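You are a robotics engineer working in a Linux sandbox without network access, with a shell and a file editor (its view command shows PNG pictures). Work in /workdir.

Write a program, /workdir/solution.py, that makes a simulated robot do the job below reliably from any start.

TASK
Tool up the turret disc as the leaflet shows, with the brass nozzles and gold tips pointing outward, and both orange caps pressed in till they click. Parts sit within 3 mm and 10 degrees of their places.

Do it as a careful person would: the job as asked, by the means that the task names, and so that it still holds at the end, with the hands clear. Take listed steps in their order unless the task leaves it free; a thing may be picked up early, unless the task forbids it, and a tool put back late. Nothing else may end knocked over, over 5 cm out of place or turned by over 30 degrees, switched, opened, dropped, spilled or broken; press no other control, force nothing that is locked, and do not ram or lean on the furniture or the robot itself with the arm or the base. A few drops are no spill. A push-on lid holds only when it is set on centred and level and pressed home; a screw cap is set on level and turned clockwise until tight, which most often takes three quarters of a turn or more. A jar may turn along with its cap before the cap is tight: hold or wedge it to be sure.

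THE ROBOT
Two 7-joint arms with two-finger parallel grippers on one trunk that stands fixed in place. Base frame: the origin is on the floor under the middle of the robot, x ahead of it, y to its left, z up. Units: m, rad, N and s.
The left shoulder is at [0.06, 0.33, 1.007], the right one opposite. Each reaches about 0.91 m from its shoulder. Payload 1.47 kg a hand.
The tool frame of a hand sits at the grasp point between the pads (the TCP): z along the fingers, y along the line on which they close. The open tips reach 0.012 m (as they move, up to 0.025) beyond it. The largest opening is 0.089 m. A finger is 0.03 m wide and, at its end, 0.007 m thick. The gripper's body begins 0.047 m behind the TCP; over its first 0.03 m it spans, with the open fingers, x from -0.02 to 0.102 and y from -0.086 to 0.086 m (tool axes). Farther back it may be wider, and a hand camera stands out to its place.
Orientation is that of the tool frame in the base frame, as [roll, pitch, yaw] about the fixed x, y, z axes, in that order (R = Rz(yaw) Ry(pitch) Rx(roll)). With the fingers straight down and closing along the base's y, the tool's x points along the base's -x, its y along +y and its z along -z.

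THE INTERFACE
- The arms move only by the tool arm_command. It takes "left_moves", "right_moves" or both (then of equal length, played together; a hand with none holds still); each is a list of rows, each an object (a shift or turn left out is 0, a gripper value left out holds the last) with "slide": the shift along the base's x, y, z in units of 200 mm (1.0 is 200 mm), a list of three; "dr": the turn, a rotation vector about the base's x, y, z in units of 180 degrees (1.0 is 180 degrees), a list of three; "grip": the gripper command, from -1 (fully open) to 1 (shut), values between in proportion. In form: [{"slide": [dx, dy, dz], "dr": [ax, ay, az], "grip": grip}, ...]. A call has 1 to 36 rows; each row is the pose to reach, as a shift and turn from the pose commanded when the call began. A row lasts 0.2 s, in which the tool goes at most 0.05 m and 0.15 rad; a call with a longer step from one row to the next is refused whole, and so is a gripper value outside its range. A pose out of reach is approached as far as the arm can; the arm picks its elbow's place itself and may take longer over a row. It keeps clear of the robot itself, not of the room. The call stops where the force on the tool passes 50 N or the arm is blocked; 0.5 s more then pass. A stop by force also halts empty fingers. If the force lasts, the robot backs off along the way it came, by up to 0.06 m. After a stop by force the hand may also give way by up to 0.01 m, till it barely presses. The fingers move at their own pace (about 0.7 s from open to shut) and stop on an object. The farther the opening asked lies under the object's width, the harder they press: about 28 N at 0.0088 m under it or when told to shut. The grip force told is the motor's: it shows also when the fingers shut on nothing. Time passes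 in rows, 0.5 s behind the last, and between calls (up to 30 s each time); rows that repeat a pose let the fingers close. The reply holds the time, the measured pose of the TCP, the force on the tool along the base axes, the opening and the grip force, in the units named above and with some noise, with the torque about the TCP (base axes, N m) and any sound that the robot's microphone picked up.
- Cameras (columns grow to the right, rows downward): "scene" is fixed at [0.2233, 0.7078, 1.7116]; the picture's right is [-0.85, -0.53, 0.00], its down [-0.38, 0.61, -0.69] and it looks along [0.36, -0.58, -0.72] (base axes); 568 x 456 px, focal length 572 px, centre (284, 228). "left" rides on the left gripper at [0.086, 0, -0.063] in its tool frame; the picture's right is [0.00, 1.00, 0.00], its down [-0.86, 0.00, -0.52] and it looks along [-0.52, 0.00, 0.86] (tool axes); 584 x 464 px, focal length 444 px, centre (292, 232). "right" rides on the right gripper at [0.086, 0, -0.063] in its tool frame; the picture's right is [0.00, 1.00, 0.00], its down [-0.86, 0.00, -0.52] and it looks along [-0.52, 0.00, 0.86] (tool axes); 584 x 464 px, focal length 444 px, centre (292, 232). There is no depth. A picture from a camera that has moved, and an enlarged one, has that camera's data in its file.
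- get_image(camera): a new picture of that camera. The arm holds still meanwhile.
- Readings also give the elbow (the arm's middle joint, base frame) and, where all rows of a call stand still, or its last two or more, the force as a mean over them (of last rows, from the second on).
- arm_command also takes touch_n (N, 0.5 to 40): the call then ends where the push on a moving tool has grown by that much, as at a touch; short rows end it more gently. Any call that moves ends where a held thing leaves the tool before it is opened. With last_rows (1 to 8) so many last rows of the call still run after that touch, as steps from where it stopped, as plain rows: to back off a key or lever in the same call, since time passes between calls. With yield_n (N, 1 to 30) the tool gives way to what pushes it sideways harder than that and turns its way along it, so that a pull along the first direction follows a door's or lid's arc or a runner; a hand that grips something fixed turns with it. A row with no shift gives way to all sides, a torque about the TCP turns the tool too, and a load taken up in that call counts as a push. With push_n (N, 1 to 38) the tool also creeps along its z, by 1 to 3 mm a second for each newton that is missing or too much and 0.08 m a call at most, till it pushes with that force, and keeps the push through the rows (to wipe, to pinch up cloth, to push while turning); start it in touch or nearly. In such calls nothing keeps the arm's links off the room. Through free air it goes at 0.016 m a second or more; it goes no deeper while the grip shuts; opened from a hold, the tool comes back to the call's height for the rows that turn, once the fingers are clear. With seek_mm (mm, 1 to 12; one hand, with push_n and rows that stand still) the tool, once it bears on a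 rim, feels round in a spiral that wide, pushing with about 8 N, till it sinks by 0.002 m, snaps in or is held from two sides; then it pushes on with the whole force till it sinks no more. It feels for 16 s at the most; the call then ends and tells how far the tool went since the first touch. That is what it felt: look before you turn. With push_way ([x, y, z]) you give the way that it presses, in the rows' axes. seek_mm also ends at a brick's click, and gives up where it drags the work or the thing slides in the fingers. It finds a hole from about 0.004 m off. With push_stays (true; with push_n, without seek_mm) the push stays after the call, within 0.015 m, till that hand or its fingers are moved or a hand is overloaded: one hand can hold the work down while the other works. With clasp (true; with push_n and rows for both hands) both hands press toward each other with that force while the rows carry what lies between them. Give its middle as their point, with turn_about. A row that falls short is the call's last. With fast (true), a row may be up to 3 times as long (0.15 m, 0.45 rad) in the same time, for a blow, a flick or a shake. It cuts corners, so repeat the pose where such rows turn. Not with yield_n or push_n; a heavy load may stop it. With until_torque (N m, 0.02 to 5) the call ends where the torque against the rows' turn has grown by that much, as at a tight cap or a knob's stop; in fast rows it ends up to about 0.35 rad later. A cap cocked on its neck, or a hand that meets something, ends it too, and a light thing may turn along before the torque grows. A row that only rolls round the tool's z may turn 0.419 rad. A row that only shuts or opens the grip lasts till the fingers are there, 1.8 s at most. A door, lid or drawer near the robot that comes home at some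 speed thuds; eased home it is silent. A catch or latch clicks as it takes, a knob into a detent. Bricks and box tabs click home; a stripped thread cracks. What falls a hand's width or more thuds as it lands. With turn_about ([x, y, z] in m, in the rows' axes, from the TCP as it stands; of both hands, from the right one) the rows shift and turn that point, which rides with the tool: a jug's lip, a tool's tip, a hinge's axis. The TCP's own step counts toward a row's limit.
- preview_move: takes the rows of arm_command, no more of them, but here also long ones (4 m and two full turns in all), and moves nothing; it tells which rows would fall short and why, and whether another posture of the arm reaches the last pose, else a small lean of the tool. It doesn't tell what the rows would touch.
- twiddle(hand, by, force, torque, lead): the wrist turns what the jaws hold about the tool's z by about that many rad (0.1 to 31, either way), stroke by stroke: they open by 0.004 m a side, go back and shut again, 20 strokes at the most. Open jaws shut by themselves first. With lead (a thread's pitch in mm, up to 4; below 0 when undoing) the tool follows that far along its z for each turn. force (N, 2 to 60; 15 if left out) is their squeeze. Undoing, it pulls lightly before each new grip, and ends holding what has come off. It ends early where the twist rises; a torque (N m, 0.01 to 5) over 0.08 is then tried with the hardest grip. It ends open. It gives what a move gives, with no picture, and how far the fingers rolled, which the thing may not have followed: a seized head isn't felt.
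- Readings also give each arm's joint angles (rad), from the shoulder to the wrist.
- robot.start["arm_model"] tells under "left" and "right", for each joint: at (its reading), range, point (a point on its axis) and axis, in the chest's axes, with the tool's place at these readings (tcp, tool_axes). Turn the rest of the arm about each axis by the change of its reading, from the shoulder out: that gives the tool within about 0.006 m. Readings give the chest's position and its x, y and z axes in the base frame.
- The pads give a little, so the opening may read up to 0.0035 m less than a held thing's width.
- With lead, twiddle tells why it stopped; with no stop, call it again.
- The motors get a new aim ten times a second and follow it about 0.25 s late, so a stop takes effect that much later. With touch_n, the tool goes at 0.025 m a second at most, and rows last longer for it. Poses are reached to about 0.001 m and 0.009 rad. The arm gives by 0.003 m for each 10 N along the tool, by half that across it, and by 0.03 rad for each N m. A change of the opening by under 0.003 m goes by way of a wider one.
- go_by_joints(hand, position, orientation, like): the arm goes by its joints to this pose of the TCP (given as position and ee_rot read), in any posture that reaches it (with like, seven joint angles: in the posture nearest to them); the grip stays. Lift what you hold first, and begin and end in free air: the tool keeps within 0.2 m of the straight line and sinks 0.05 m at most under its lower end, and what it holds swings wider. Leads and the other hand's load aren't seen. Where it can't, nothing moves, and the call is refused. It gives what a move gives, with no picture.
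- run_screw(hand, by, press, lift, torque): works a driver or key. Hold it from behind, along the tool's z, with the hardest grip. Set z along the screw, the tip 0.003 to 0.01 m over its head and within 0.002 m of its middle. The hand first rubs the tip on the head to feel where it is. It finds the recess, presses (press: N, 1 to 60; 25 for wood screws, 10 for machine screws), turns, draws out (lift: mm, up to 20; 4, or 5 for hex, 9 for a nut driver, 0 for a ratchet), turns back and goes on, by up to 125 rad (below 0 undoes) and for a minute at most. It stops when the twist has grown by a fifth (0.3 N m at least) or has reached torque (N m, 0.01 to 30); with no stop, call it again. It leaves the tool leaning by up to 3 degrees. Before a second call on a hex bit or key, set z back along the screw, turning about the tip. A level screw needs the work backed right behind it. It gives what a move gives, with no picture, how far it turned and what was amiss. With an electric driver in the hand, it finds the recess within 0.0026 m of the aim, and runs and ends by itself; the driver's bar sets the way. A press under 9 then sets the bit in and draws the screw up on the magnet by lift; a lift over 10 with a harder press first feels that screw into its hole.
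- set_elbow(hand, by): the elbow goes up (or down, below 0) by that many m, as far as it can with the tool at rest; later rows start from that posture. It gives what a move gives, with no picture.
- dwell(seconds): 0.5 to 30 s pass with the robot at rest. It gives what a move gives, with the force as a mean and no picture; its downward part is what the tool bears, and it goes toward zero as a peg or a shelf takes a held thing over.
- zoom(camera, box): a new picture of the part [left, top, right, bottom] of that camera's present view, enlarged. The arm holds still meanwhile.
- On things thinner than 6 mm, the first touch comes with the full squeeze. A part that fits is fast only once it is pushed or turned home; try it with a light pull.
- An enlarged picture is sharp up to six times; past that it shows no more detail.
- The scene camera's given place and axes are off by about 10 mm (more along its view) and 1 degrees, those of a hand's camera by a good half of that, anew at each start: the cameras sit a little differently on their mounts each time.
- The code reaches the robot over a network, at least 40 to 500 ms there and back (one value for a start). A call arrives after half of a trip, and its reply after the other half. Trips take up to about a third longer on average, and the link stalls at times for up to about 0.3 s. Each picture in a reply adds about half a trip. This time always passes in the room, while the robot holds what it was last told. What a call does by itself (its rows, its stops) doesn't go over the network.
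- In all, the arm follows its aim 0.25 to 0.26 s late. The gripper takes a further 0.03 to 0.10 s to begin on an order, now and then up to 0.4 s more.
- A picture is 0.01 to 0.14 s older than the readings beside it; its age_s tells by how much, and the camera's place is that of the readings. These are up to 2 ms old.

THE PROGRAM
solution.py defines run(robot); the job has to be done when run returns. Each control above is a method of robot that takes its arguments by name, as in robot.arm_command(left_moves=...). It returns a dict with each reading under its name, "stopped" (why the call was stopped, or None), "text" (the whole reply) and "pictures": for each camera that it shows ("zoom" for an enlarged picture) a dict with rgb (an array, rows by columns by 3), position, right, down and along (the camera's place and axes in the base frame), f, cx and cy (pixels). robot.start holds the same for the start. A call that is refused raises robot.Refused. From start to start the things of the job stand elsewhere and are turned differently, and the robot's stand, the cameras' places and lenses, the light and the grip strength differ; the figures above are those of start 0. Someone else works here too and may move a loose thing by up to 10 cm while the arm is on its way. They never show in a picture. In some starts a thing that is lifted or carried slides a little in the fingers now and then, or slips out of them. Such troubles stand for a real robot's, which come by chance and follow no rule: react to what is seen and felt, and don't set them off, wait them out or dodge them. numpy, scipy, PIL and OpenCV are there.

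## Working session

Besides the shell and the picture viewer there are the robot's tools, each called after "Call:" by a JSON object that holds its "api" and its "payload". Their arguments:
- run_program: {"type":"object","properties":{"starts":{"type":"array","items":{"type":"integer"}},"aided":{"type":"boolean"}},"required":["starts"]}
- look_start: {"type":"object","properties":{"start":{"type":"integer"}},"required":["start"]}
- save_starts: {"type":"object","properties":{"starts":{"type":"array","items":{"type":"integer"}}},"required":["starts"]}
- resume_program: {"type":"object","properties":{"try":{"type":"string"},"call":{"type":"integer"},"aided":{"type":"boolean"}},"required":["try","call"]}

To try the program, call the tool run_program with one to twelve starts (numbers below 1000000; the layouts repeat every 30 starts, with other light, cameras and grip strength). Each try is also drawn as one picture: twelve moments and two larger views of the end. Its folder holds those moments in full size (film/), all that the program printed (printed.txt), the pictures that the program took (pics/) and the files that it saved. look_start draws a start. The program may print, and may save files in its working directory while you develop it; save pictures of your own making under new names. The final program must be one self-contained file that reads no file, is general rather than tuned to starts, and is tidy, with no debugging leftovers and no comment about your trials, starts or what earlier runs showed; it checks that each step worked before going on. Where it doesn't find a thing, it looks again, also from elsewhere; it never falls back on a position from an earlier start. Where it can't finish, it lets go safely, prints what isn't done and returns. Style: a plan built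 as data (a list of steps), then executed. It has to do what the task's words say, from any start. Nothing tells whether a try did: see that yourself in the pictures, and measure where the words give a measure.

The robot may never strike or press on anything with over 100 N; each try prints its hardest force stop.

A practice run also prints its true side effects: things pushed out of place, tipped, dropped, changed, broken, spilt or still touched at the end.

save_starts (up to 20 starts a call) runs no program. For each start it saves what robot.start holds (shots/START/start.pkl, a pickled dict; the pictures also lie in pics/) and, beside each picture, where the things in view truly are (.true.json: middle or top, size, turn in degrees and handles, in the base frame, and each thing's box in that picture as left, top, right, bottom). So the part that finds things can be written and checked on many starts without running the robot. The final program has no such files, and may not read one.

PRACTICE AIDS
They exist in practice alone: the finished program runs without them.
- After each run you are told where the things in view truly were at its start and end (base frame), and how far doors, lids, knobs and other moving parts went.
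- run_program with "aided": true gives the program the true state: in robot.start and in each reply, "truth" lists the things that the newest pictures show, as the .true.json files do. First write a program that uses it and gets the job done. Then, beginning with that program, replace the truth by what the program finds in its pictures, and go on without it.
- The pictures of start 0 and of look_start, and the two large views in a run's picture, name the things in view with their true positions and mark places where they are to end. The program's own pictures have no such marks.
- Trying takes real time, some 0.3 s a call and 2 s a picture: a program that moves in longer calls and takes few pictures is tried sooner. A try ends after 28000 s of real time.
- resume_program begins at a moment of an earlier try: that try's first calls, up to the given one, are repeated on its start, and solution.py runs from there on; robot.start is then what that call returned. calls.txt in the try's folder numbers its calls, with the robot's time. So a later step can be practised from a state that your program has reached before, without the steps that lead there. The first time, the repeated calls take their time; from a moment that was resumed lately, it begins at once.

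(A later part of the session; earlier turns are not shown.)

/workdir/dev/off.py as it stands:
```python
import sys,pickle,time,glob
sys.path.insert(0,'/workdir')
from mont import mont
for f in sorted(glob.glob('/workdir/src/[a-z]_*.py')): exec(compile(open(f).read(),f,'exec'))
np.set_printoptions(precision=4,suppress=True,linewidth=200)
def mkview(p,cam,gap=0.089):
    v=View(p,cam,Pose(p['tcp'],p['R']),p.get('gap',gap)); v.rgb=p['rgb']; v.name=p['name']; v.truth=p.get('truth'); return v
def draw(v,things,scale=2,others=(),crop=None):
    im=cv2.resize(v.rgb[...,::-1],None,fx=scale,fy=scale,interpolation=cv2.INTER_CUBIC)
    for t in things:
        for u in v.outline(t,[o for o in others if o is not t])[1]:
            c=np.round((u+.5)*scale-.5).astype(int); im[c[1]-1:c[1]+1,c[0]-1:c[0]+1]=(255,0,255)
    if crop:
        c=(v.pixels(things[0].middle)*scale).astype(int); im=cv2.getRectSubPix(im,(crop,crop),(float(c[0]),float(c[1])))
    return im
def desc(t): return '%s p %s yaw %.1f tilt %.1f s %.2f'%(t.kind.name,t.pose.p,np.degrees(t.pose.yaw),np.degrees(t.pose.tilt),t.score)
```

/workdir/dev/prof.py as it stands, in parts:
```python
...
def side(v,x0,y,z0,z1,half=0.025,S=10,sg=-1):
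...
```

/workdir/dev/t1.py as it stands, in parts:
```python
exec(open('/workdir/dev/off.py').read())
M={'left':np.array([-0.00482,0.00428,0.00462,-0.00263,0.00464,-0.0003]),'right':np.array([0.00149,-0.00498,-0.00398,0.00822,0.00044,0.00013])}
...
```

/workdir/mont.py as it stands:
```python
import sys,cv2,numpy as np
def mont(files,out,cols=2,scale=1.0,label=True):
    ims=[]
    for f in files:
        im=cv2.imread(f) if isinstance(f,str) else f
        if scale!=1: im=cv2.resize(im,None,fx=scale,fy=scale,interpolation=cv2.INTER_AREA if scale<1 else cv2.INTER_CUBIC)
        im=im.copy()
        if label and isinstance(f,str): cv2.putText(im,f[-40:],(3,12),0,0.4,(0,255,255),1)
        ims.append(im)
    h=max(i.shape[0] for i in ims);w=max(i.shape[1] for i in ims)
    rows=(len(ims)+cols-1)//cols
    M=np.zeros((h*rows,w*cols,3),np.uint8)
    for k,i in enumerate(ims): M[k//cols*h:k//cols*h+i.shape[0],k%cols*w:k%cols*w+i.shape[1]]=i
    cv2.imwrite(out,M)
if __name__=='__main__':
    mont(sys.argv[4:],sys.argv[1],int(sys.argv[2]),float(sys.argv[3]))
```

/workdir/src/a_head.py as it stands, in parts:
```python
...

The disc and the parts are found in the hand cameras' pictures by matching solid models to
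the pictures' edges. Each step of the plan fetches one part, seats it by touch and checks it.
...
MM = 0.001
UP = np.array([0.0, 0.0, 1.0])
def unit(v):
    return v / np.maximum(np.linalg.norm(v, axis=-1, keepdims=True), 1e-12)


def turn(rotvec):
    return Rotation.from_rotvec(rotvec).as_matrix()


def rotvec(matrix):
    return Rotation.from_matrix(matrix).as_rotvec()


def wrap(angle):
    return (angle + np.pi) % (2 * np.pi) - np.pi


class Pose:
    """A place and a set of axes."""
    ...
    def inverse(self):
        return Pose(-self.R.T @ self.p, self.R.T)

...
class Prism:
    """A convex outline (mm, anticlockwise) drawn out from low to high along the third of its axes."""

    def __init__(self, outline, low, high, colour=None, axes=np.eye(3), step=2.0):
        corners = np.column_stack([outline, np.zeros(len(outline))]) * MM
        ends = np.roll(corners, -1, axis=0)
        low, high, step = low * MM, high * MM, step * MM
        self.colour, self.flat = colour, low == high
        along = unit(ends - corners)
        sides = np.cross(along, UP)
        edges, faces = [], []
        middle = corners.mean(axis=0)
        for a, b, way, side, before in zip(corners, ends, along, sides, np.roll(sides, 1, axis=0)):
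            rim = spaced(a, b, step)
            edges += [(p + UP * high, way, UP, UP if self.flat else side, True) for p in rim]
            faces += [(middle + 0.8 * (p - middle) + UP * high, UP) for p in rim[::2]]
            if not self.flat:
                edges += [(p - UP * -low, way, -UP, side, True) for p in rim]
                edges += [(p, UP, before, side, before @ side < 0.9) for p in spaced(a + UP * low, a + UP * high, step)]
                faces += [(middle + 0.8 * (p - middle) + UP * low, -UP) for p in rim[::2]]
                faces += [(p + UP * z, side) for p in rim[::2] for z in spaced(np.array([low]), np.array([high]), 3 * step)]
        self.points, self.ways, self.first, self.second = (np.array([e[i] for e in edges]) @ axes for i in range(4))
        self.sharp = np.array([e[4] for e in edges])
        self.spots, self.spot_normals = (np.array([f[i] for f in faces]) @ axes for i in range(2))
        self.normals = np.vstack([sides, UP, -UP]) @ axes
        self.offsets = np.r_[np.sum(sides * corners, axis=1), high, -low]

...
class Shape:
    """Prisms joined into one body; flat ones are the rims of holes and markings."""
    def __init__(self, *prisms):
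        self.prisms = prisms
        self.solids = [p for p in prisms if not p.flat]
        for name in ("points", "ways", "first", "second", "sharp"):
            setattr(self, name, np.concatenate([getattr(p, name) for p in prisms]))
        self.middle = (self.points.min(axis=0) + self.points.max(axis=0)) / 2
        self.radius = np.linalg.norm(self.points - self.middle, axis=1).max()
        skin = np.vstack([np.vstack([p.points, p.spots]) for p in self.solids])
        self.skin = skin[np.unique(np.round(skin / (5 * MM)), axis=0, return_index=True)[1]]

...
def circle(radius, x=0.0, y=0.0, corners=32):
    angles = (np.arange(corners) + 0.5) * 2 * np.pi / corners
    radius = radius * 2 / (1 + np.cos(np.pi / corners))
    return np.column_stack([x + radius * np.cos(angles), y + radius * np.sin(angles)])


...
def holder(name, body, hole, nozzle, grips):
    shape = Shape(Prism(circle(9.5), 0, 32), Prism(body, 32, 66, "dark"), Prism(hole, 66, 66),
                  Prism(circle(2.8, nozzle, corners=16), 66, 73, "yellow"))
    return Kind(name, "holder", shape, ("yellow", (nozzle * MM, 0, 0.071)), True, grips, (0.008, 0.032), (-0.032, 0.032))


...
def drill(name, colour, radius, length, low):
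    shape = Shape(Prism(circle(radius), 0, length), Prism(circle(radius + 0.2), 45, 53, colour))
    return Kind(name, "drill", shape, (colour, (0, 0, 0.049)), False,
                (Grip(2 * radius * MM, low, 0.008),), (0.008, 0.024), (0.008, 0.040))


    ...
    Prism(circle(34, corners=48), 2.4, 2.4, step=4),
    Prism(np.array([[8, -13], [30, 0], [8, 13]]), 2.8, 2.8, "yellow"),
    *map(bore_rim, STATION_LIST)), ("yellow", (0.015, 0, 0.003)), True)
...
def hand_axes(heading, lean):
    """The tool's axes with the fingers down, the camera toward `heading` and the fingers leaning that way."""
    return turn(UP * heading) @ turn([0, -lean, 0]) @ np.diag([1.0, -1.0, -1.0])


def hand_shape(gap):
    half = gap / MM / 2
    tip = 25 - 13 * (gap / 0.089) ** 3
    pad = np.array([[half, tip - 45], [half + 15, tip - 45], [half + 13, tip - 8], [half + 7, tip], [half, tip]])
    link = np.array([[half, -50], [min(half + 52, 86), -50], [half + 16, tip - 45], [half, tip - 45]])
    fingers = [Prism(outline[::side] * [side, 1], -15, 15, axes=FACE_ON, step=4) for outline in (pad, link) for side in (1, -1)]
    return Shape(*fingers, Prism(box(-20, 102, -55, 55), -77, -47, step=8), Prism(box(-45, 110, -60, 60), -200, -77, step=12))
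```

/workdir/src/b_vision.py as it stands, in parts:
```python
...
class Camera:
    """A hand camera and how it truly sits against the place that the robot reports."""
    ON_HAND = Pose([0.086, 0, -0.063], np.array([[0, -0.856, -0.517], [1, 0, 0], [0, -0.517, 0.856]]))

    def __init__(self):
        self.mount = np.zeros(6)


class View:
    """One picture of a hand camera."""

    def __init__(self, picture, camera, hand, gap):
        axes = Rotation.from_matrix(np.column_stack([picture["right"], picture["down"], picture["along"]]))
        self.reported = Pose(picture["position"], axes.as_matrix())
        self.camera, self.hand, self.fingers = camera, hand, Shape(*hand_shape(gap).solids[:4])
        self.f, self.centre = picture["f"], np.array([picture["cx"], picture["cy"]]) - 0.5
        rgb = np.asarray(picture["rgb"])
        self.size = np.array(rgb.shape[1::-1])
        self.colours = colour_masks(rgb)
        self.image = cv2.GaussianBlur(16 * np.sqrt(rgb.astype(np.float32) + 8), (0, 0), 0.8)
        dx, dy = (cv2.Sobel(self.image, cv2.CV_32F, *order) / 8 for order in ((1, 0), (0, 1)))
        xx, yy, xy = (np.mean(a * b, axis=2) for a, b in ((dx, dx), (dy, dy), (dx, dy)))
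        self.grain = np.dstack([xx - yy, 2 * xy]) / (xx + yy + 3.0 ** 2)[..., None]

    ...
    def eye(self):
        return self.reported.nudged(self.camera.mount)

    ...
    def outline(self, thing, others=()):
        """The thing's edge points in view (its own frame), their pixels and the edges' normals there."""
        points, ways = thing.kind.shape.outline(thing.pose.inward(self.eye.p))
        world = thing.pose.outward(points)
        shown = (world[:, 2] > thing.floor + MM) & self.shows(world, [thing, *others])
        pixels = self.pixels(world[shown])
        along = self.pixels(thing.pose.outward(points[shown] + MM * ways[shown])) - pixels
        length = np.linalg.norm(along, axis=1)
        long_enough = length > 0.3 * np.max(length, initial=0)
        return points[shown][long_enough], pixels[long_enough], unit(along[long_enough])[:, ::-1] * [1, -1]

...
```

View /workdir/pics/m1.png

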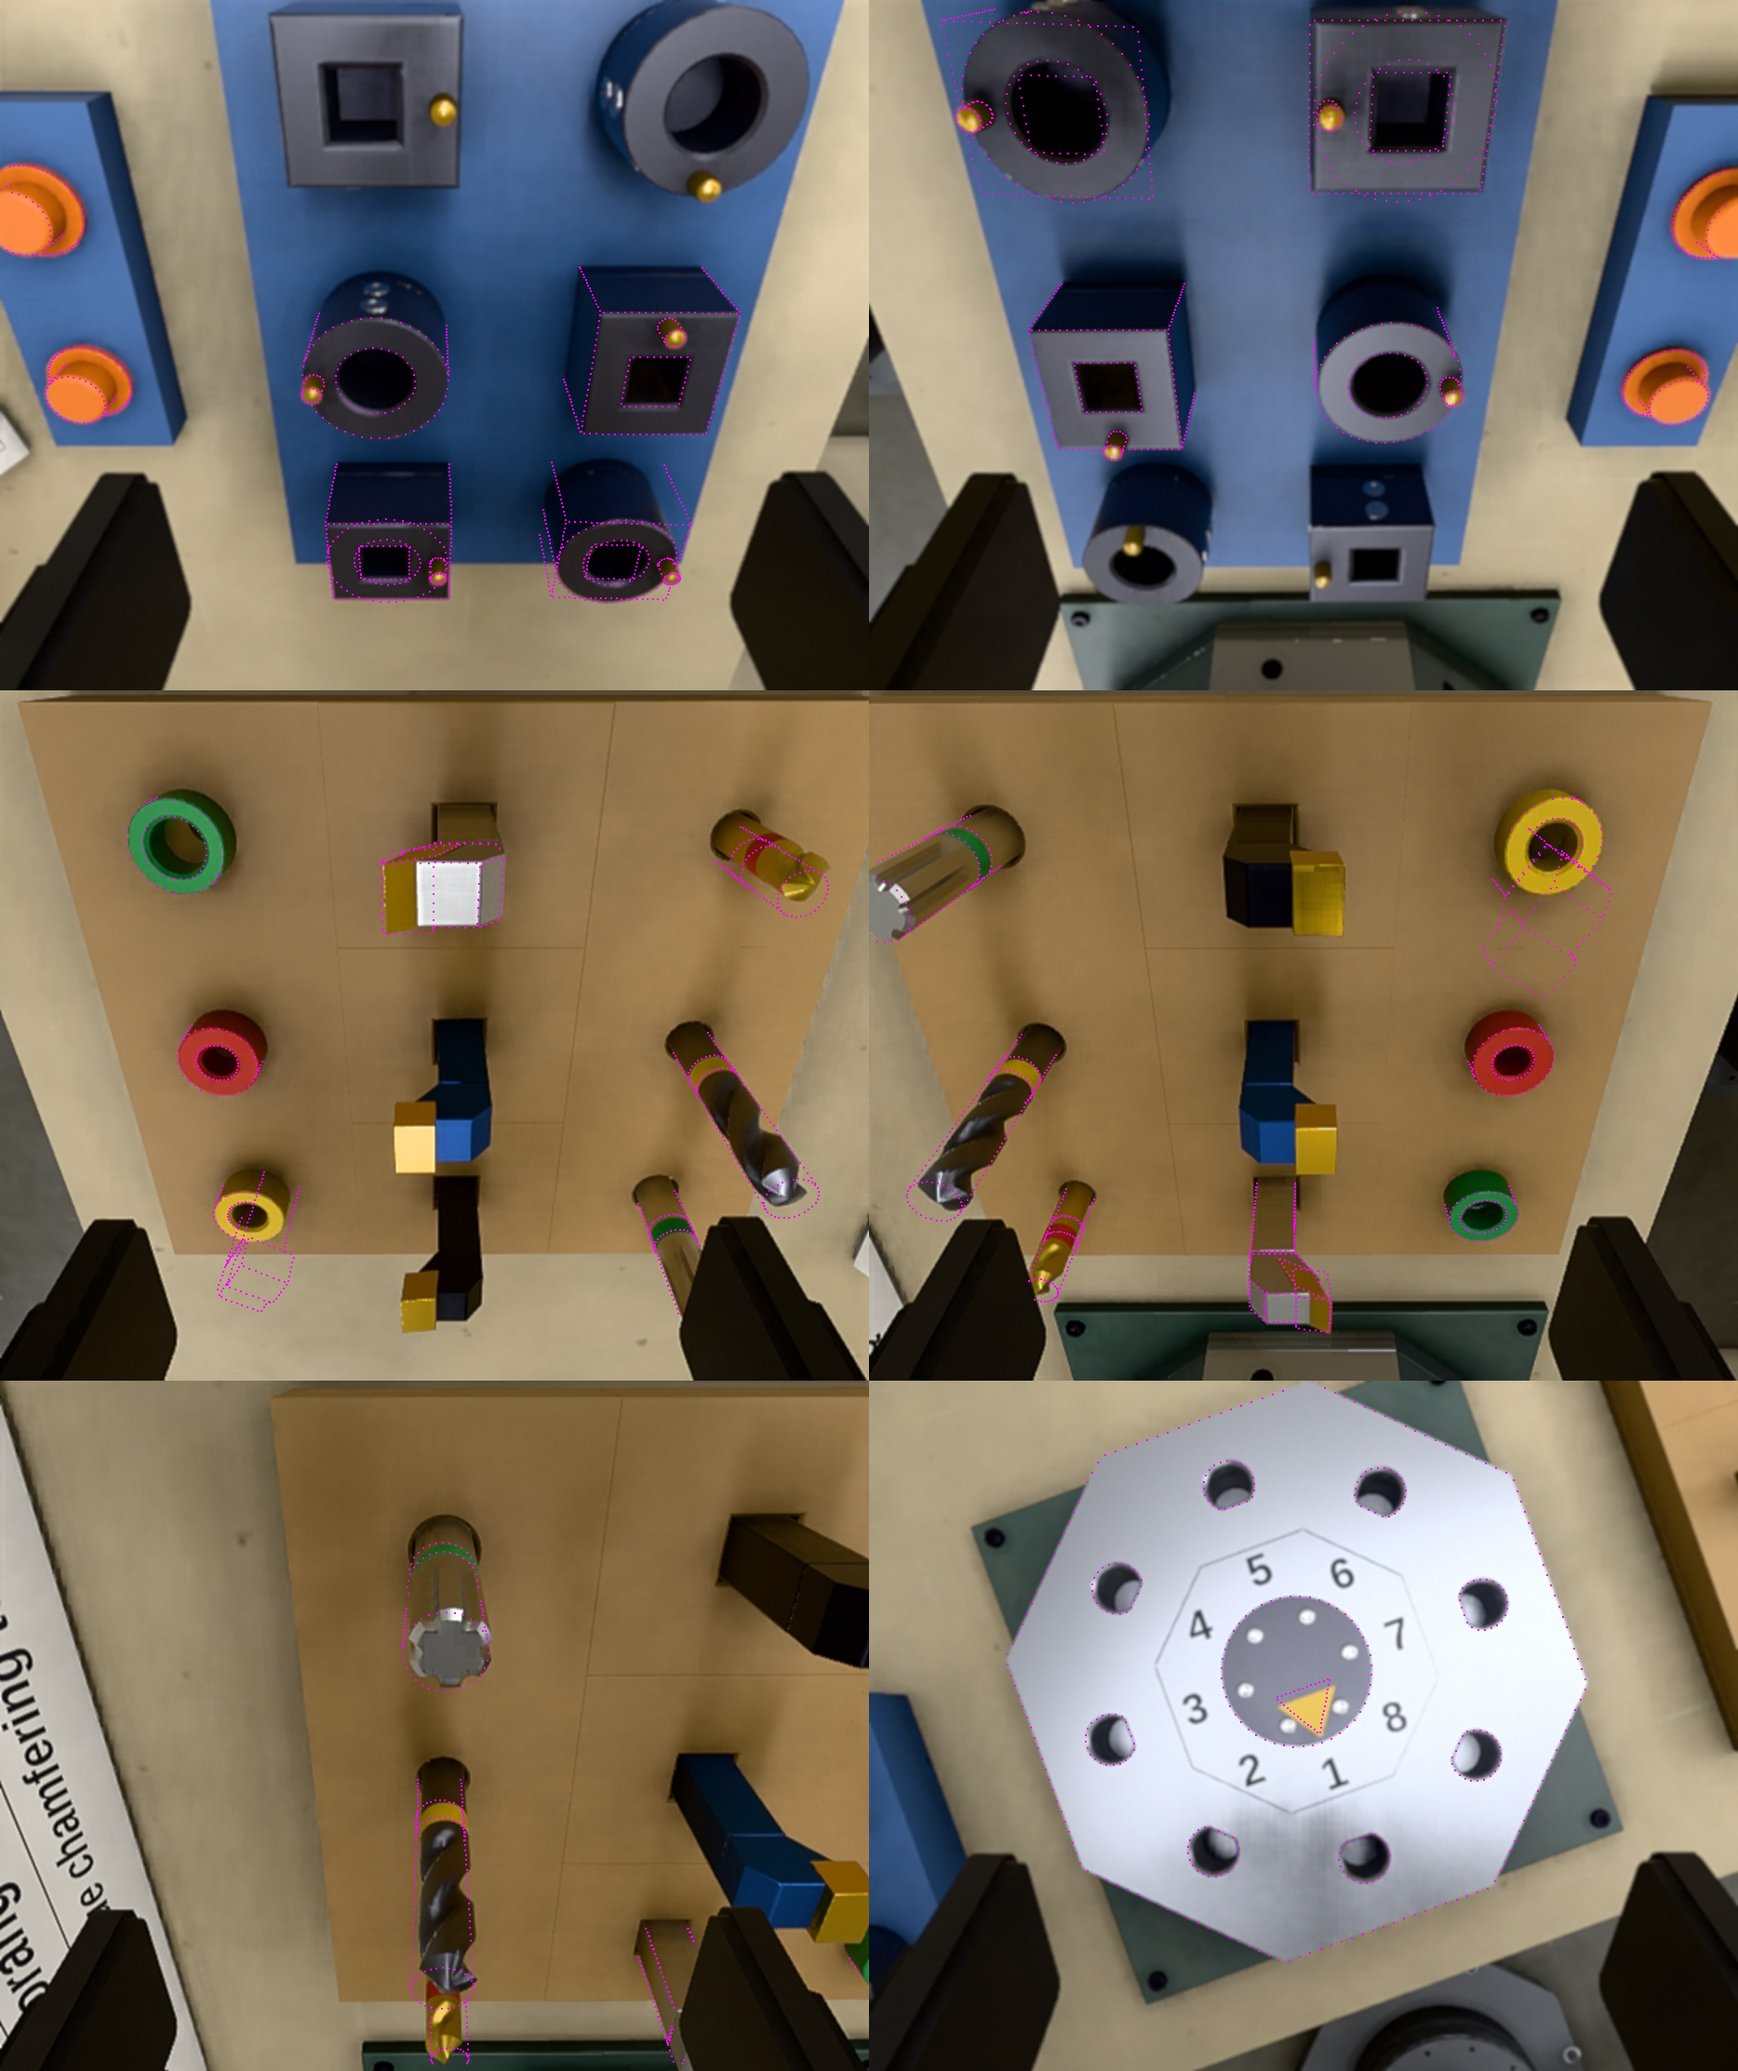

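```bash
cd /workdir; python - <<'E'
import re
s=open('src/a_head.py').read()
s=s.replace('''def __init__(self, outline, low, high, colour=None, axes=np.eye(3), step=2.0):''','''def __init__(self, outline, low, high, colour=None, axes=np.eye(3), step=2.0, drawn=True):''')
s=s.replace('''self.colour, self.flat = colour, low == high''','''self.colour, self.flat, self.drawn = colour, low == high, drawn''')
s=s.replace("(p - UP * -low, way","(p + UP * low, way")
s=s.replace('''np.concatenate([getattr(p, name) for p in prisms]))
        self.middle = (self.points.min(axis=0) + self.points.max(axis=0)) / 2
        self.radius = np.linalg.norm(self.points - self.middle, axis=1).max()
        skin = np.vstack([np.vstack([p.points, p.spots]) for p in self.solids])
''','''np.concatenate([getattr(p, name) for p in prisms if p.drawn]))
        skin = np.vstack([np.vstack([p.points, p.spots]) for p in self.solids])
        self.middle = (skin.min(axis=0) + skin.max(axis=0)) / 2
        self.radius = np.linalg.norm(skin - self.middle, axis=1).max()
''')
s=s.replace('Prism(body, 32, 66, "dark")','Prism(body, 32, 66)')
s=s.replace('''Shape(Prism(circle(radius), 0, length), Prism(circle(radius + 0.2), 45, 53, colour))''','''Shape(Prism(circle(radius), 0, 45), Prism(circle(radius + 0.1), 45, 53, colour),
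                  Prism(circle(radius), 53, length, drawn=name == "reamer"))''')
s=s.replace("[[8, -13], [30, 0], [8, 13]]","[[10.5, -13.5], [31, 0], [10.5, 13.5]]")
open('src/a_head.py','w').write(s)
s=open('src/b_vision.py').read()
s=s.replace("(world[:, 2] > thing.floor + MM)","(world[:, 2] > thing.floor - MM)")
s=s.replace('''    ON_HAND = Pose([0.086, 0, -0.063], np.array([[0, -0.856, -0.517], [1, 0, 0], [0, -0.517, 0.856]]))

    def __init__(self):
        self.mount = np.zeros(6)
''','''
    def __init__(self, on_hand):
        self.on_hand, self.mount = on_hand, np.zeros(6)


def reported_pose(picture):
    axes = np.column_stack([picture["right"], picture["down"], picture["along"]])
    return Pose(picture["position"], Rotation.from_matrix(axes).as_matrix())
''')
s=s.replace('''    def __init__(self, picture, camera, hand, gap):
        axes = Rotation.from_matrix(np.column_stack([picture["right"], picture["down"], picture["along"]]))
        self.reported = Pose(picture["position"], axes.as_matrix())
        self.camera, self.hand, self.fingers = camera, hand, Shape(*hand_shape(gap).solids[:4])
''','''    def __init__(self, picture, camera, gap):
        self.camera, self.reported = camera, reported_pose(picture)
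        self.hand, self.fingers = self.reported @ camera.on_hand.inverse(), Shape(*hand_shape(gap).solids[:4])
''')
open('src/b_vision.py','w').write(s)
s=open('dev/off.py').read()
s=s.replace("View(p,cam,Pose(p['tcp'],p['R']),p.get('gap',gap))","View(p,cam,p.get('gap',gap))").replace("v.name=p['name']","v.name=p.get('name')")
s+="ON_HAND=Pose([0.086, 0, -0.063], Rotation.from_matrix(np.array([[0, -0.856, -0.517], [1, 0, 0], [0, -0.517, 0.856]])).as_matrix())\n"
open('dev/off.py','w').write(s)
E
cat > src/c_arm.py <<'E'


# ------------------------------------------------------------------ moving

WIDEST = 0.089
FULL_STRETCH = 0.636            # from the shoulder to the wrist's bend, a little short of the limit
FULL_ROLL = np.radians(174)


class Stance(Pose):
    """A pose of the hand whose fingers close level: a place, an unwrapped heading and a lean."""

    def __init__(self, p, heading, lean):
        super().__init__(p, hand_axes(heading, lean))
        self.heading, self.lean = heading, lean

    def __add__(self, shift):
        return Stance(self.p + shift, self.heading, self.lean)

    def at_height(self, z):
        return self + UP * (z - self.p[2])

    def toward(self, goal, share):
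        return Stance(*(a + share * (b - a) for a, b in ((self.p, goal.p), (self.heading, goal.heading), (self.lean, goal.lean))))


def between(start, goal, step=0.03, eased=True):
    """The stances of a straight move, one for each row."""
    swing = np.hypot(goal.heading - start.heading, goal.lean - start.lean)
    rows = max(np.linalg.norm(goal.p - start.p) / step, swing / 0.09)
    shares = np.linspace(0, 1, int(rows) + (3 if eased else 2))[1:]
    return [start.toward(goal, s * s * (3 - 2 * s) if eased else s) for s in shares]


class Arm:
    """One arm: its latest readings, the stance that it is told to hold and its camera."""

    def __init__(self, robot, side):
        self.robot, self.side, self.sign = robot, side, 1 if side == "left" else -1
        start = robot.start
        self.shoulder = np.array(start["chest position"]) + np.array([0.06, 0.33 * self.sign, 0]) @ np.array(start["chest axes"])
        self.read(start)
        self.camera = Camera(self.pose.inverse() @ reported_pose(start["pictures"][side]))
        self.rest = Stance(self.shoulder + [0.44, 0.05 * self.sign, 0.045], 0.0, np.radians(20))
        self.stance = self.aim = None
        self.moves_since_contact = 0

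    def read(self, reply):
        axes = Rotation.from_euler("xyz", reply[f"{self.side}_ee_rot"]).as_matrix()
        self.pose = Pose(reply[f"{self.side}_position"], axes)
        self.gap, self.force = reply[f"{self.side}_finger_gap"], np.array(reply[f"{self.side}_force"])
        self.stopped, self.heard = reply["stopped"] or "", str(reply.get("heard") or "")

    def bearing(self, point):
        return np.arctan2(*(point - self.shoulder)[1::-1])

    def stretch(self, pose):
        fingers = pose.R[:, 2]
        home = self.shoulder - (pose.p - 0.247 * fingers)
        return np.linalg.norm(home - 0.076 * unit(home - fingers * (home @ fingers)))

    def roll(self, stance):
        return stance.heading - self.bearing(stance.p - 0.247 * stance.R[:, 2])

    def stance_of(self, pose):
        """The nearest stance, with its heading on the side that the wrist can roll to."""
        heading = np.arctan2(pose.R[0, 1], -pose.R[1, 1])
        level = turn(UP * -heading) @ pose.R[:, 0]
        ahead = self.bearing(pose.p - 0.247 * pose.R[:, 2])
        return Stance(pose.p, ahead + wrap(heading - ahead), np.arctan2(level[2], level[0]))

    def within_reach(self, stance):
        """The stance, drawn toward the shoulder as far as the arm's length asks."""
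        while self.stretch(stance) > FULL_STRETCH and np.linalg.norm((stance.p - self.shoulder)[:2]) > 0.3:
            stance = stance + 2 * MM * unit((self.shoulder - stance.p) * [1, 1, 0])
        return stance

    def viewpoint(self, target, heading, lean, distance):
        """The stance from which the camera looks at the target."""
        camera = Pose(R=hand_axes(heading, lean)) @ self.camera.on_hand
        return self.within_reach(Stance(target - distance * camera.R[:, 2] - camera.p, heading, lean))

    def take_rest_posture(self):
        orientation = Rotation.from_matrix(self.rest.R).as_euler("xyz")
        self.read(self.robot.go_by_joints(hand=self.side, position=self.rest.p.tolist(), orientation=orientation.tolist(),
                                          like=[0, -0.2, 0, 1.9, 0, 1.0, 0]))
        self.stance = self.aim = self.rest
        self.moves_since_contact = 8

    def command(self, stances, opening=None, **options):
        """One call of rows. Rows count from the pose last commanded, so that is kept track of as `aim`."""
        rows = [{"slide": ((s.p - self.aim.p) / 0.2).tolist(), "dr": (rotvec(s.R @ self.aim.R.T) / np.pi).tolist()} for s in stances]
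        if opening is not None:
            rows[0]["grip"] = float(np.clip(1 - 2 * opening / WIDEST, -1, 1))
        self.read(self.robot.arm_command(**{f"{self.side}_moves": rows}, **options))
        self.stance = self.aim = stances[-1]
        if self.stopped or "push_n" in options:
            self.stance = self.aim = self.stance_of(self.pose)
            self.moves_since_contact = 0

    def follow(self, stances, opening=None):
        """Runs through the stances in free air and tells whether it got there."""
        stances = stances + stances[-1:]
        for first in range(0, len(stances), 24):
            self.command(stances[first:first + 24], opening)
            if self.stopped:
                return False
        self.moves_since_contact += 1
        share = 1 / (1 + min(self.moves_since_contact, 8))
        off, twist = self.pose.p - self.aim.p, rotvec(self.pose.R @ self.aim.R.T)
        self.aim = Pose(self.aim.p + share * np.clip(off, -2 * MM, 2 * MM), turn(share * np.clip(twist, -0.01, 0.01)) @ self.aim.R)
        return np.linalg.norm(off) < 6 * MM and np.linalg.norm(twist) < 0.05

    def move(self, goal, step=0.03, opening=None):
        return self.follow(between(self.stance, goal, step), opening)

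    def look(self):
        return View(self.robot.get_image(camera=self.side)["pictures"][self.side], self.camera, self.gap)
E
cat > dev/harness.py <<'E'


import pickle as _pk
class _Spy:
    def __init__(s,robot):
        s._r=robot; s.start=robot.start; s.Refused=robot.Refused; s.n=0; s.last=robot.start; s.truth=None
        s.pf=open('pics.pkl','wb'); s.lf=open('log.txt','w'); s.tag=''; s.calls=0
    def log(s,*a): print(*a,file=s.lf,flush=True)
    def __getattr__(s,name):
        f=getattr(s._r,name)
        def g(**k):
            r=f(**k); s.calls+=1
            if 'time' in r and 'left_position' in r:
                s.last=r; side='left' if 'left_moves' in k else 'right' if 'right_moves' in k else k.get('hand','left')
                o={a:b for a,b in k.items() if not a.endswith('_moves') and a not in('position','orientation','like','hand')}
                s.log('  #%d %.1f %s %s n=%d %s p %s F %s gap %.4f q %s'%(s.calls,r['time'],name[:6],side[0],len(k.get(side+'_moves',[])),o or '',r[side+'_position'],r[side+'_force'],r[side+'_finger_gap'],r[side+'_joint angles'][3:]),(r['stopped'] or '')[:70],r.get('heard') or '')
            for key,p in (r.get('pictures') or {}).items():
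                cam=k.get('camera',key)
                s.truth=r.get('truth')
                _pk.dump(dict(p,side=cam,truth=s.truth,gap=s.last.get(cam+'_finger_gap'),name='%03d_%s'%(s.n,s.tag),call=s.calls),s.pf); s.pf.flush()
                s.log('  #%d pic %03d %s'%(s.calls,s.n,cam)); s.n+=1
            return r
        return g
np.set_printoptions(precision=4,suppress=True,linewidth=200)
def desc(t): return '%s p %s yaw %.1f tilt %.1f s %.2f'%(t.kind.name,t.pose.p,np.degrees(t.pose.yaw),np.degrees(t.pose.tilt),t.score)
E
cat > dev/e8.py <<'E'
def run(robot):
    robot=_Spy(robot); rad=np.radians
    arms=[Arm(robot,s) for s in ('left','right')]
    for a in arms: a.take_rest_posture()
    for a in arms:
        robot.log(a.camera.on_hand.p,a.camera.on_hand.R)
        def shot(tag,*k):
            st=a.viewpoint(*k); ok=a.follow([a.within_reach(s) for s in between(a.stance,st)]); robot.tag=tag; robot.log(tag,ok,st.p,round(a.stretch(st),3),round(a.roll(st),2)); return a.look()
        if a.side=='left':
            for y in (0.09,0,-0.09): shot('find',np.array([0.64,y,0.75]),rad(-30),rad(31),0.42)
        c=np.array([0.66,0,0.796]); b=a.bearing(c)
        for h,l,d in ((0,31,0.30),(0,50,0.27),(-80,12,0.27),(0,8,0.26),(80,12,0.27)): shot('cal',c,b+rad(h)*a.sign,rad(l),d)
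        c=np.array([0.69,0.32*a.sign,0.78]); b=a.bearing(c)
        for h,l,d in ((80,2,0.33),(0,12,0.33),(0,42,0.35),(-80,2,0.33)): shot('rack',c,b+rad(h)*a.sign,rad(l),d)
        a.move(a.rest)
E
cat src/[a-z]_*.py dev/harness.py dev/e8.py > solution.py; python -c "import solution"
```

```text
(no output)
```

Call:
{"api": "run_program", "payload": {"starts": [0,1]}}

```text
start 0: the program ran to its end; ended at 98 s after 46 calls; force stops 0; side effects: none; picture: runs/012_start0/film.png
truly, at the start (base frame, m): round holder middle [0.597, 0.4, 0.781], turned -180.0 degrees; square holder middle [0.597, 0.318, 0.781], turned -90.0 degrees; round holder middle [0.598, 0.24, 0.781], turned 90.0 degrees; square holder middle [0.68, 0.4, 0.781], turned -180.0 degrees; round holder middle [0.682, 0.32, 0.781], turned 0.0 degrees; square holder middle [0.68, 0.24, 0.781], turned -180.0 degrees; red sleeve middle [0.585, -0.32, 0.768], turned -90.0 degrees; spot drill middle [0.755, -0.245, 0.785], turned -90.0 degrees; yellow sleeve middle [0.585, -0.395, 0.768], turned -90.0 degrees; twist drill middle [0.755, -0.32, 0.8], turned -90.0 degrees; green sleeve middle [0.585, -0.245, 0.768], turned -90.0 degrees; reamer middle [0.755, -0.395, 0.793], turned -90.0 degrees; roughing tool middle [0.663, -0.395, 0.79], turned -180.0 degrees; finishing tool middle [0.663, -0.245, 0.79], turned -180.0 degrees; chamfering tool middle [0.663, -0.32, 0.79], turned -180.0 degrees; blanking cap middle [0.8, 0.355, 0.762], turned 180.0 degrees
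truly, at the end (base frame, m): round holder middle [0.597, 0.4, 0.781], turned -180.0 degrees; square holder middle [0.597, 0.318, 0.781], turned -90.0 degrees; round holder middle [0.598, 0.24, 0.781], turned 90.0 degrees; square holder middle [0.68, 0.4, 0.781], turned -180.0 degrees; round holder middle [0.682, 0.32, 0.781], turned 0.0 degrees; square holder middle [0.68, 0.24, 0.781], turned -180.0 degrees; red sleeve middle [0.585, -0.32, 0.768], turned -90.0 degrees; spot drill middle [0.755, -0.245, 0.785], turned -90.0 degrees; yellow sleeve middle [0.585, -0.395, 0.768], turned -90.0 degrees; twist drill middle [0.755, -0.32, 0.8], turned -90.0 degrees; green sleeve middle [0.585, -0.245, 0.768], turned -90.0 degrees; reamer middle [0.755, -0.395, 0.793], turned -90.0 degrees; roughing tool middle [0.663, -0.395, 0.79], turned -180.0 degrees; finishing tool middle [0.663, -0.245, 0.79], turned -180.0 degrees; chamfering tool middle [0.663, -0.32, 0.79], turned -180.0 degrees; blanking cap middle [0.8, 0.355, 0.762], turned 180.0 degrees

start 1: the program ran to its end; ended at 115 s after 46 calls; force stops 0; side effects: none; picture: runs/012_start1/film.png
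truly, at the start (base frame, m): round holder middle [0.598, 0.4, 0.781], turned 180.0 degrees; square holder middle [0.598, 0.318, 0.781], turned -90.0 degrees; round holder middle [0.598, 0.24, 0.781], turned 90.0 degrees; square holder middle [0.681, 0.4, 0.781], turned 180.0 degrees; round holder middle [0.683, 0.32, 0.781], turned 0.0 degrees; square holder middle [0.681, 0.24, 0.781], turned 180.0 degrees; red sleeve middle [0.585, -0.32, 0.768], turned -90.0 degrees; spot drill middle [0.755, -0.245, 0.785], turned -90.0 degrees; yellow sleeve middle [0.585, -0.395, 0.768], turned -90.0 degrees; twist drill middle [0.755, -0.32, 0.8], turned -90.0 degrees; green sleeve middle [0.585, -0.245, 0.768], turned -90.0 degrees; reamer middle [0.755, -0.395, 0.793], turned -90.0 degrees; roughing tool middle [0.663, -0.395, 0.79], turned 180.0 degrees; finishing tool middle [0.663, -0.245, 0.79], turned 180.0 degrees; chamfering tool middle [0.663, -0.32, 0.79], turned 180.0 degrees; blanking cap middle [0.8, 0.355, 0.762], turned 180.0 degrees
truly, at the end (base frame, m): round holder middle [0.598, 0.4, 0.781], turned 180.0 degrees; square holder middle [0.598, 0.318, 0.781], turned -90.0 degrees; round holder middle [0.598, 0.24, 0.781], turned 90.0 degrees; square holder middle [0.681, 0.4, 0.781], turned 180.0 degrees; round holder middle [0.683, 0.32, 0.781], turned 0.0 degrees; square holder middle [0.681, 0.24, 0.781], turned 180.0 degrees; red sleeve middle [0.585, -0.32, 0.768], turned -90.0 degrees; spot drill middle [0.755, -0.245, 0.785], turned -90.0 degrees; yellow sleeve middle [0.585, -0.395, 0.768], turned -90.0 degrees; twist drill middle [0.755, -0.32, 0.8], turned -90.0 degrees; green sleeve middle [0.585, -0.245, 0.768], turned -90.0 degrees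; reamer middle [0.755, -0.395, 0.793], turned -90.0 degrees; roughing tool middle [0.663, -0.395, 0.79], turned 180.0 degrees; finishing tool middle [0.663, -0.245, 0.79], turned 180.0 degrees; chamfering tool middle [0.663, -0.32, 0.79], turned 180.0 degrees; blanking cap middle [0.8, 0.355, 0.762], turned 180.0 degrees
```

```bash
cd /workdir; cat >> dev/off.py <<'E'
def load(d):
    L=[]
    with open(d+'/pics.pkl','rb') as f:
        while True:
            try: L.append(pickle.load(f))
            except Exception: break
    return L
E
cut -c1-170 runs/012_start1/log.txt | grep -v pic; python - <<'E'
exec(open('/workdir/dev/off.py').read())
L=load('runs/012_start1'); mont([p['rgb'][...,::-1] for p in L],'pics/m1.png',6,0.55)
E
```

```text
  #1 3.8 go_by_ l n=0  p [0.5007, 0.3799, 1.0521] F [-0.3, -0.4, -0.3] gap 0.0888 q [2.29, 0.143, 0.894, -0.229]  
  #2 7.9 go_by_ r n=0  p [0.4999, -0.3795, 1.0517] F [0.0, -0.5, 0.1] gap 0.0888 q [2.288, 0.15, 0.899, -0.234]  
[ 0.0859 -0.0001 -0.0628] [[-0.     -0.8569 -0.5154]
 [ 1.      0.0007 -0.0013]
 [ 0.0015 -0.5154  0.8569]]
  #3 11.3 arm_co l n=12  p [0.6038, 0.1095, 1.0716] F [-0.5, 0.6, -0.1] gap 0.0888 q [1.962, 0.145, 0.66, -0.253]  
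find True [0.6041 0.11   1.0719] 0.462 -0.18
  #5 14.2 arm_co l n=5  p [0.6044, 0.0187, 1.0716] F [-0.8, -0.1, -0.6] gap 0.0888 q [1.808, -0.093, 0.675, 0.052]  
find True [0.6041 0.02   1.0719] 0.494 -0.01
  #7 17.2 arm_co l n=6  p [0.6041, -0.0711, 1.0709] F [-0.2, 0.5, -1.0] gap 0.0888 q [1.574, -0.332, 0.759, 0.319]  
find True [ 0.6041 -0.07    1.0719] 0.539 0.14
  #9 20.1 arm_co l n=6  p [0.6224, 0.0185, 0.9984] F [0.3, -0.3, -0.6] gap 0.0888 q [1.88, -0.237, 0.501, 0.168]  
cal True [0.6237 0.0194 0.9979] 0.48 0.0
  #11 23.4 arm_co l n=6  p [0.577, 0.0453, 0.9458] F [-0.1, -0.1, 0.3] gap 0.0888 q [2.368, -0.49, -0.298, 0.475]  
cal True [0.5766 0.0453 0.9452] 0.354 0.0
  #13 29.7 arm_co l n=20  p [0.6529, -0.0147, 0.9709] F [0.7, -0.6, -0.3] gap 0.0888 q [0.775, -0.742, 1.578, -1.147]  
cal True [ 0.6523 -0.015   0.972 ] 0.635 -1.45
  #15 35.0 arm_co l n=18  p [0.6819, -0.012, 0.9608] F [-0.5, 0.2, -0.7] gap 0.0888 q [0.867, -0.73, 1.405, 0.26]  
cal True [ 0.682  -0.0126  0.9611] 0.629 0.0
  #17 40.4 arm_co l n=18  p [0.6695, 0.0139, 0.972] F [0.6, -0.2, 0.0] gap 0.0888 q [0.77, -0.691, 1.564, 1.618]  
cal True [0.6693 0.0139 0.972 ] 0.636 1.45
  #19 45.1 arm_co l n=15  p [0.7045, 0.3964, 1.0032] F [0.1, 0.0, -0.4] gap 0.0888 q [1.005, -0.433, 1.508, 1.466]  
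rack True [0.705  0.395  1.0028] 0.619 1.29
  #21 50.6 arm_co l n=18  p [0.7269, 0.3191, 1.0129] F [0.8, 0.6, -0.8] gap 0.0888 q [1.241, -0.597, 1.257, 0.291]  
rack True [0.7266 0.3189 1.0127] 0.588 0.0
  #23 54.1 arm_co l n=8  p [0.6016, 0.3205, 1.0193] F [0.4, 0.4, 0.0] gap 0.0888 q [2.361, -0.723, 0.25, 0.546]  
rack True [0.6016 0.3208 1.0195] 0.351 0.0
  #25 60.0 arm_co l n=20  p [0.7013, 0.2444, 1.0028] F [0.6, -0.1, 0.9] gap 0.0888 q [0.986, -0.716, 1.599, -0.974]  
rack True [0.7015 0.2444 1.0028] 0.618 -1.29
  #27 65.6 arm_co l n=19  p [0.5005, 0.38, 1.0515] F [-1.5, -0.2, 0.5] gap 0.0888 q [2.265, -0.527, 0.998, 0.283]  
[ 0.0866  0.0004 -0.063 ] [[ 0.     -0.8568 -0.5157]
 [ 1.      0.0006 -0.0009]
 [ 0.0011 -0.5157  0.8568]]
  #28 69.5 arm_co r n=15  p [0.6239, -0.0201, 0.9973] F [0.4, -0.2, -0.7] gap 0.0888 q [1.878, -0.244, 0.501, 0.166]  
cal True [ 0.6236 -0.0199  0.9974] 0.479 -0.0
  #30 72.8 arm_co r n=6  p [0.5766, -0.0454, 0.9447] F [-0.7, -0.5, -0.4] gap 0.0888 q [2.354, -0.607, -0.316, 0.586]  
cal True [ 0.5766 -0.0457  0.9445] 0.354 -0.0
  #32 79.2 arm_co r n=20  p [0.6523, 0.0146, 0.9714] F [-0.6, -0.1, -0.3] gap 0.0888 q [0.785, -0.726, 1.569, -1.145]  
cal True [0.6528 0.0146 0.9716] 0.635 1.45
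  #34 84.7 arm_co r n=18  p [0.6815, 0.012, 0.9606] F [0.2, 0.2, 0.6] gap 0.0888 q [0.864, -0.716, 1.405, 0.258]  
cal True [0.6817 0.0121 0.9608] 0.629 -0.0
  #36 90.1 arm_co r n=18  p [0.6681, -0.0135, 0.9712] F [-0.4, 0.1, 0.5] gap 0.0888 q [0.777, -0.665, 1.559, 1.613]  
cal True [ 0.6687 -0.0137  0.9716] 0.635 -1.45
  #38 95.0 arm_co r n=15  p [0.7041, -0.3943, 1.0019] F [0.4, 0.2, -0.5] gap 0.0888 q [1.016, -0.4, 1.496, 1.464]  
rack True [ 0.7044 -0.3945  1.0025] 0.618 -1.29
  #40 100.4 arm_co r n=18  p [0.7257, -0.3191, 1.0128] F [-0.4, 0.1, -0.1] gap 0.0888 q [1.255, -0.539, 1.234, 0.269]  
rack True [ 0.7261 -0.3194  1.0123] 0.588 -0.0
  #42 103.8 arm_co r n=8  p [0.6016, -0.3229, 1.0173] F [0.5, 0.4, 0.1] gap 0.0888 q [2.368, 0.691, 0.232, -0.525]  
rack True [ 0.6013 -0.3214  1.0189] 0.351 -0.0
  #44 109.7 arm_co r n=20  p [0.7022, -0.2437, 1.0023] F [-0.8, 0.5, -0.1] gap 0.0888 q [0.991, -0.475, 1.527, -1.072]  
rack True [ 0.7019 -0.2451  1.0025] 0.618 1.29
  #46 115.2 arm_co r n=19  p [0.4998, -0.3804, 1.0517] F [0.1, 0.2, 0.3] gap 0.0888 q [2.267, 0.501, 0.99, -0.503]  
```

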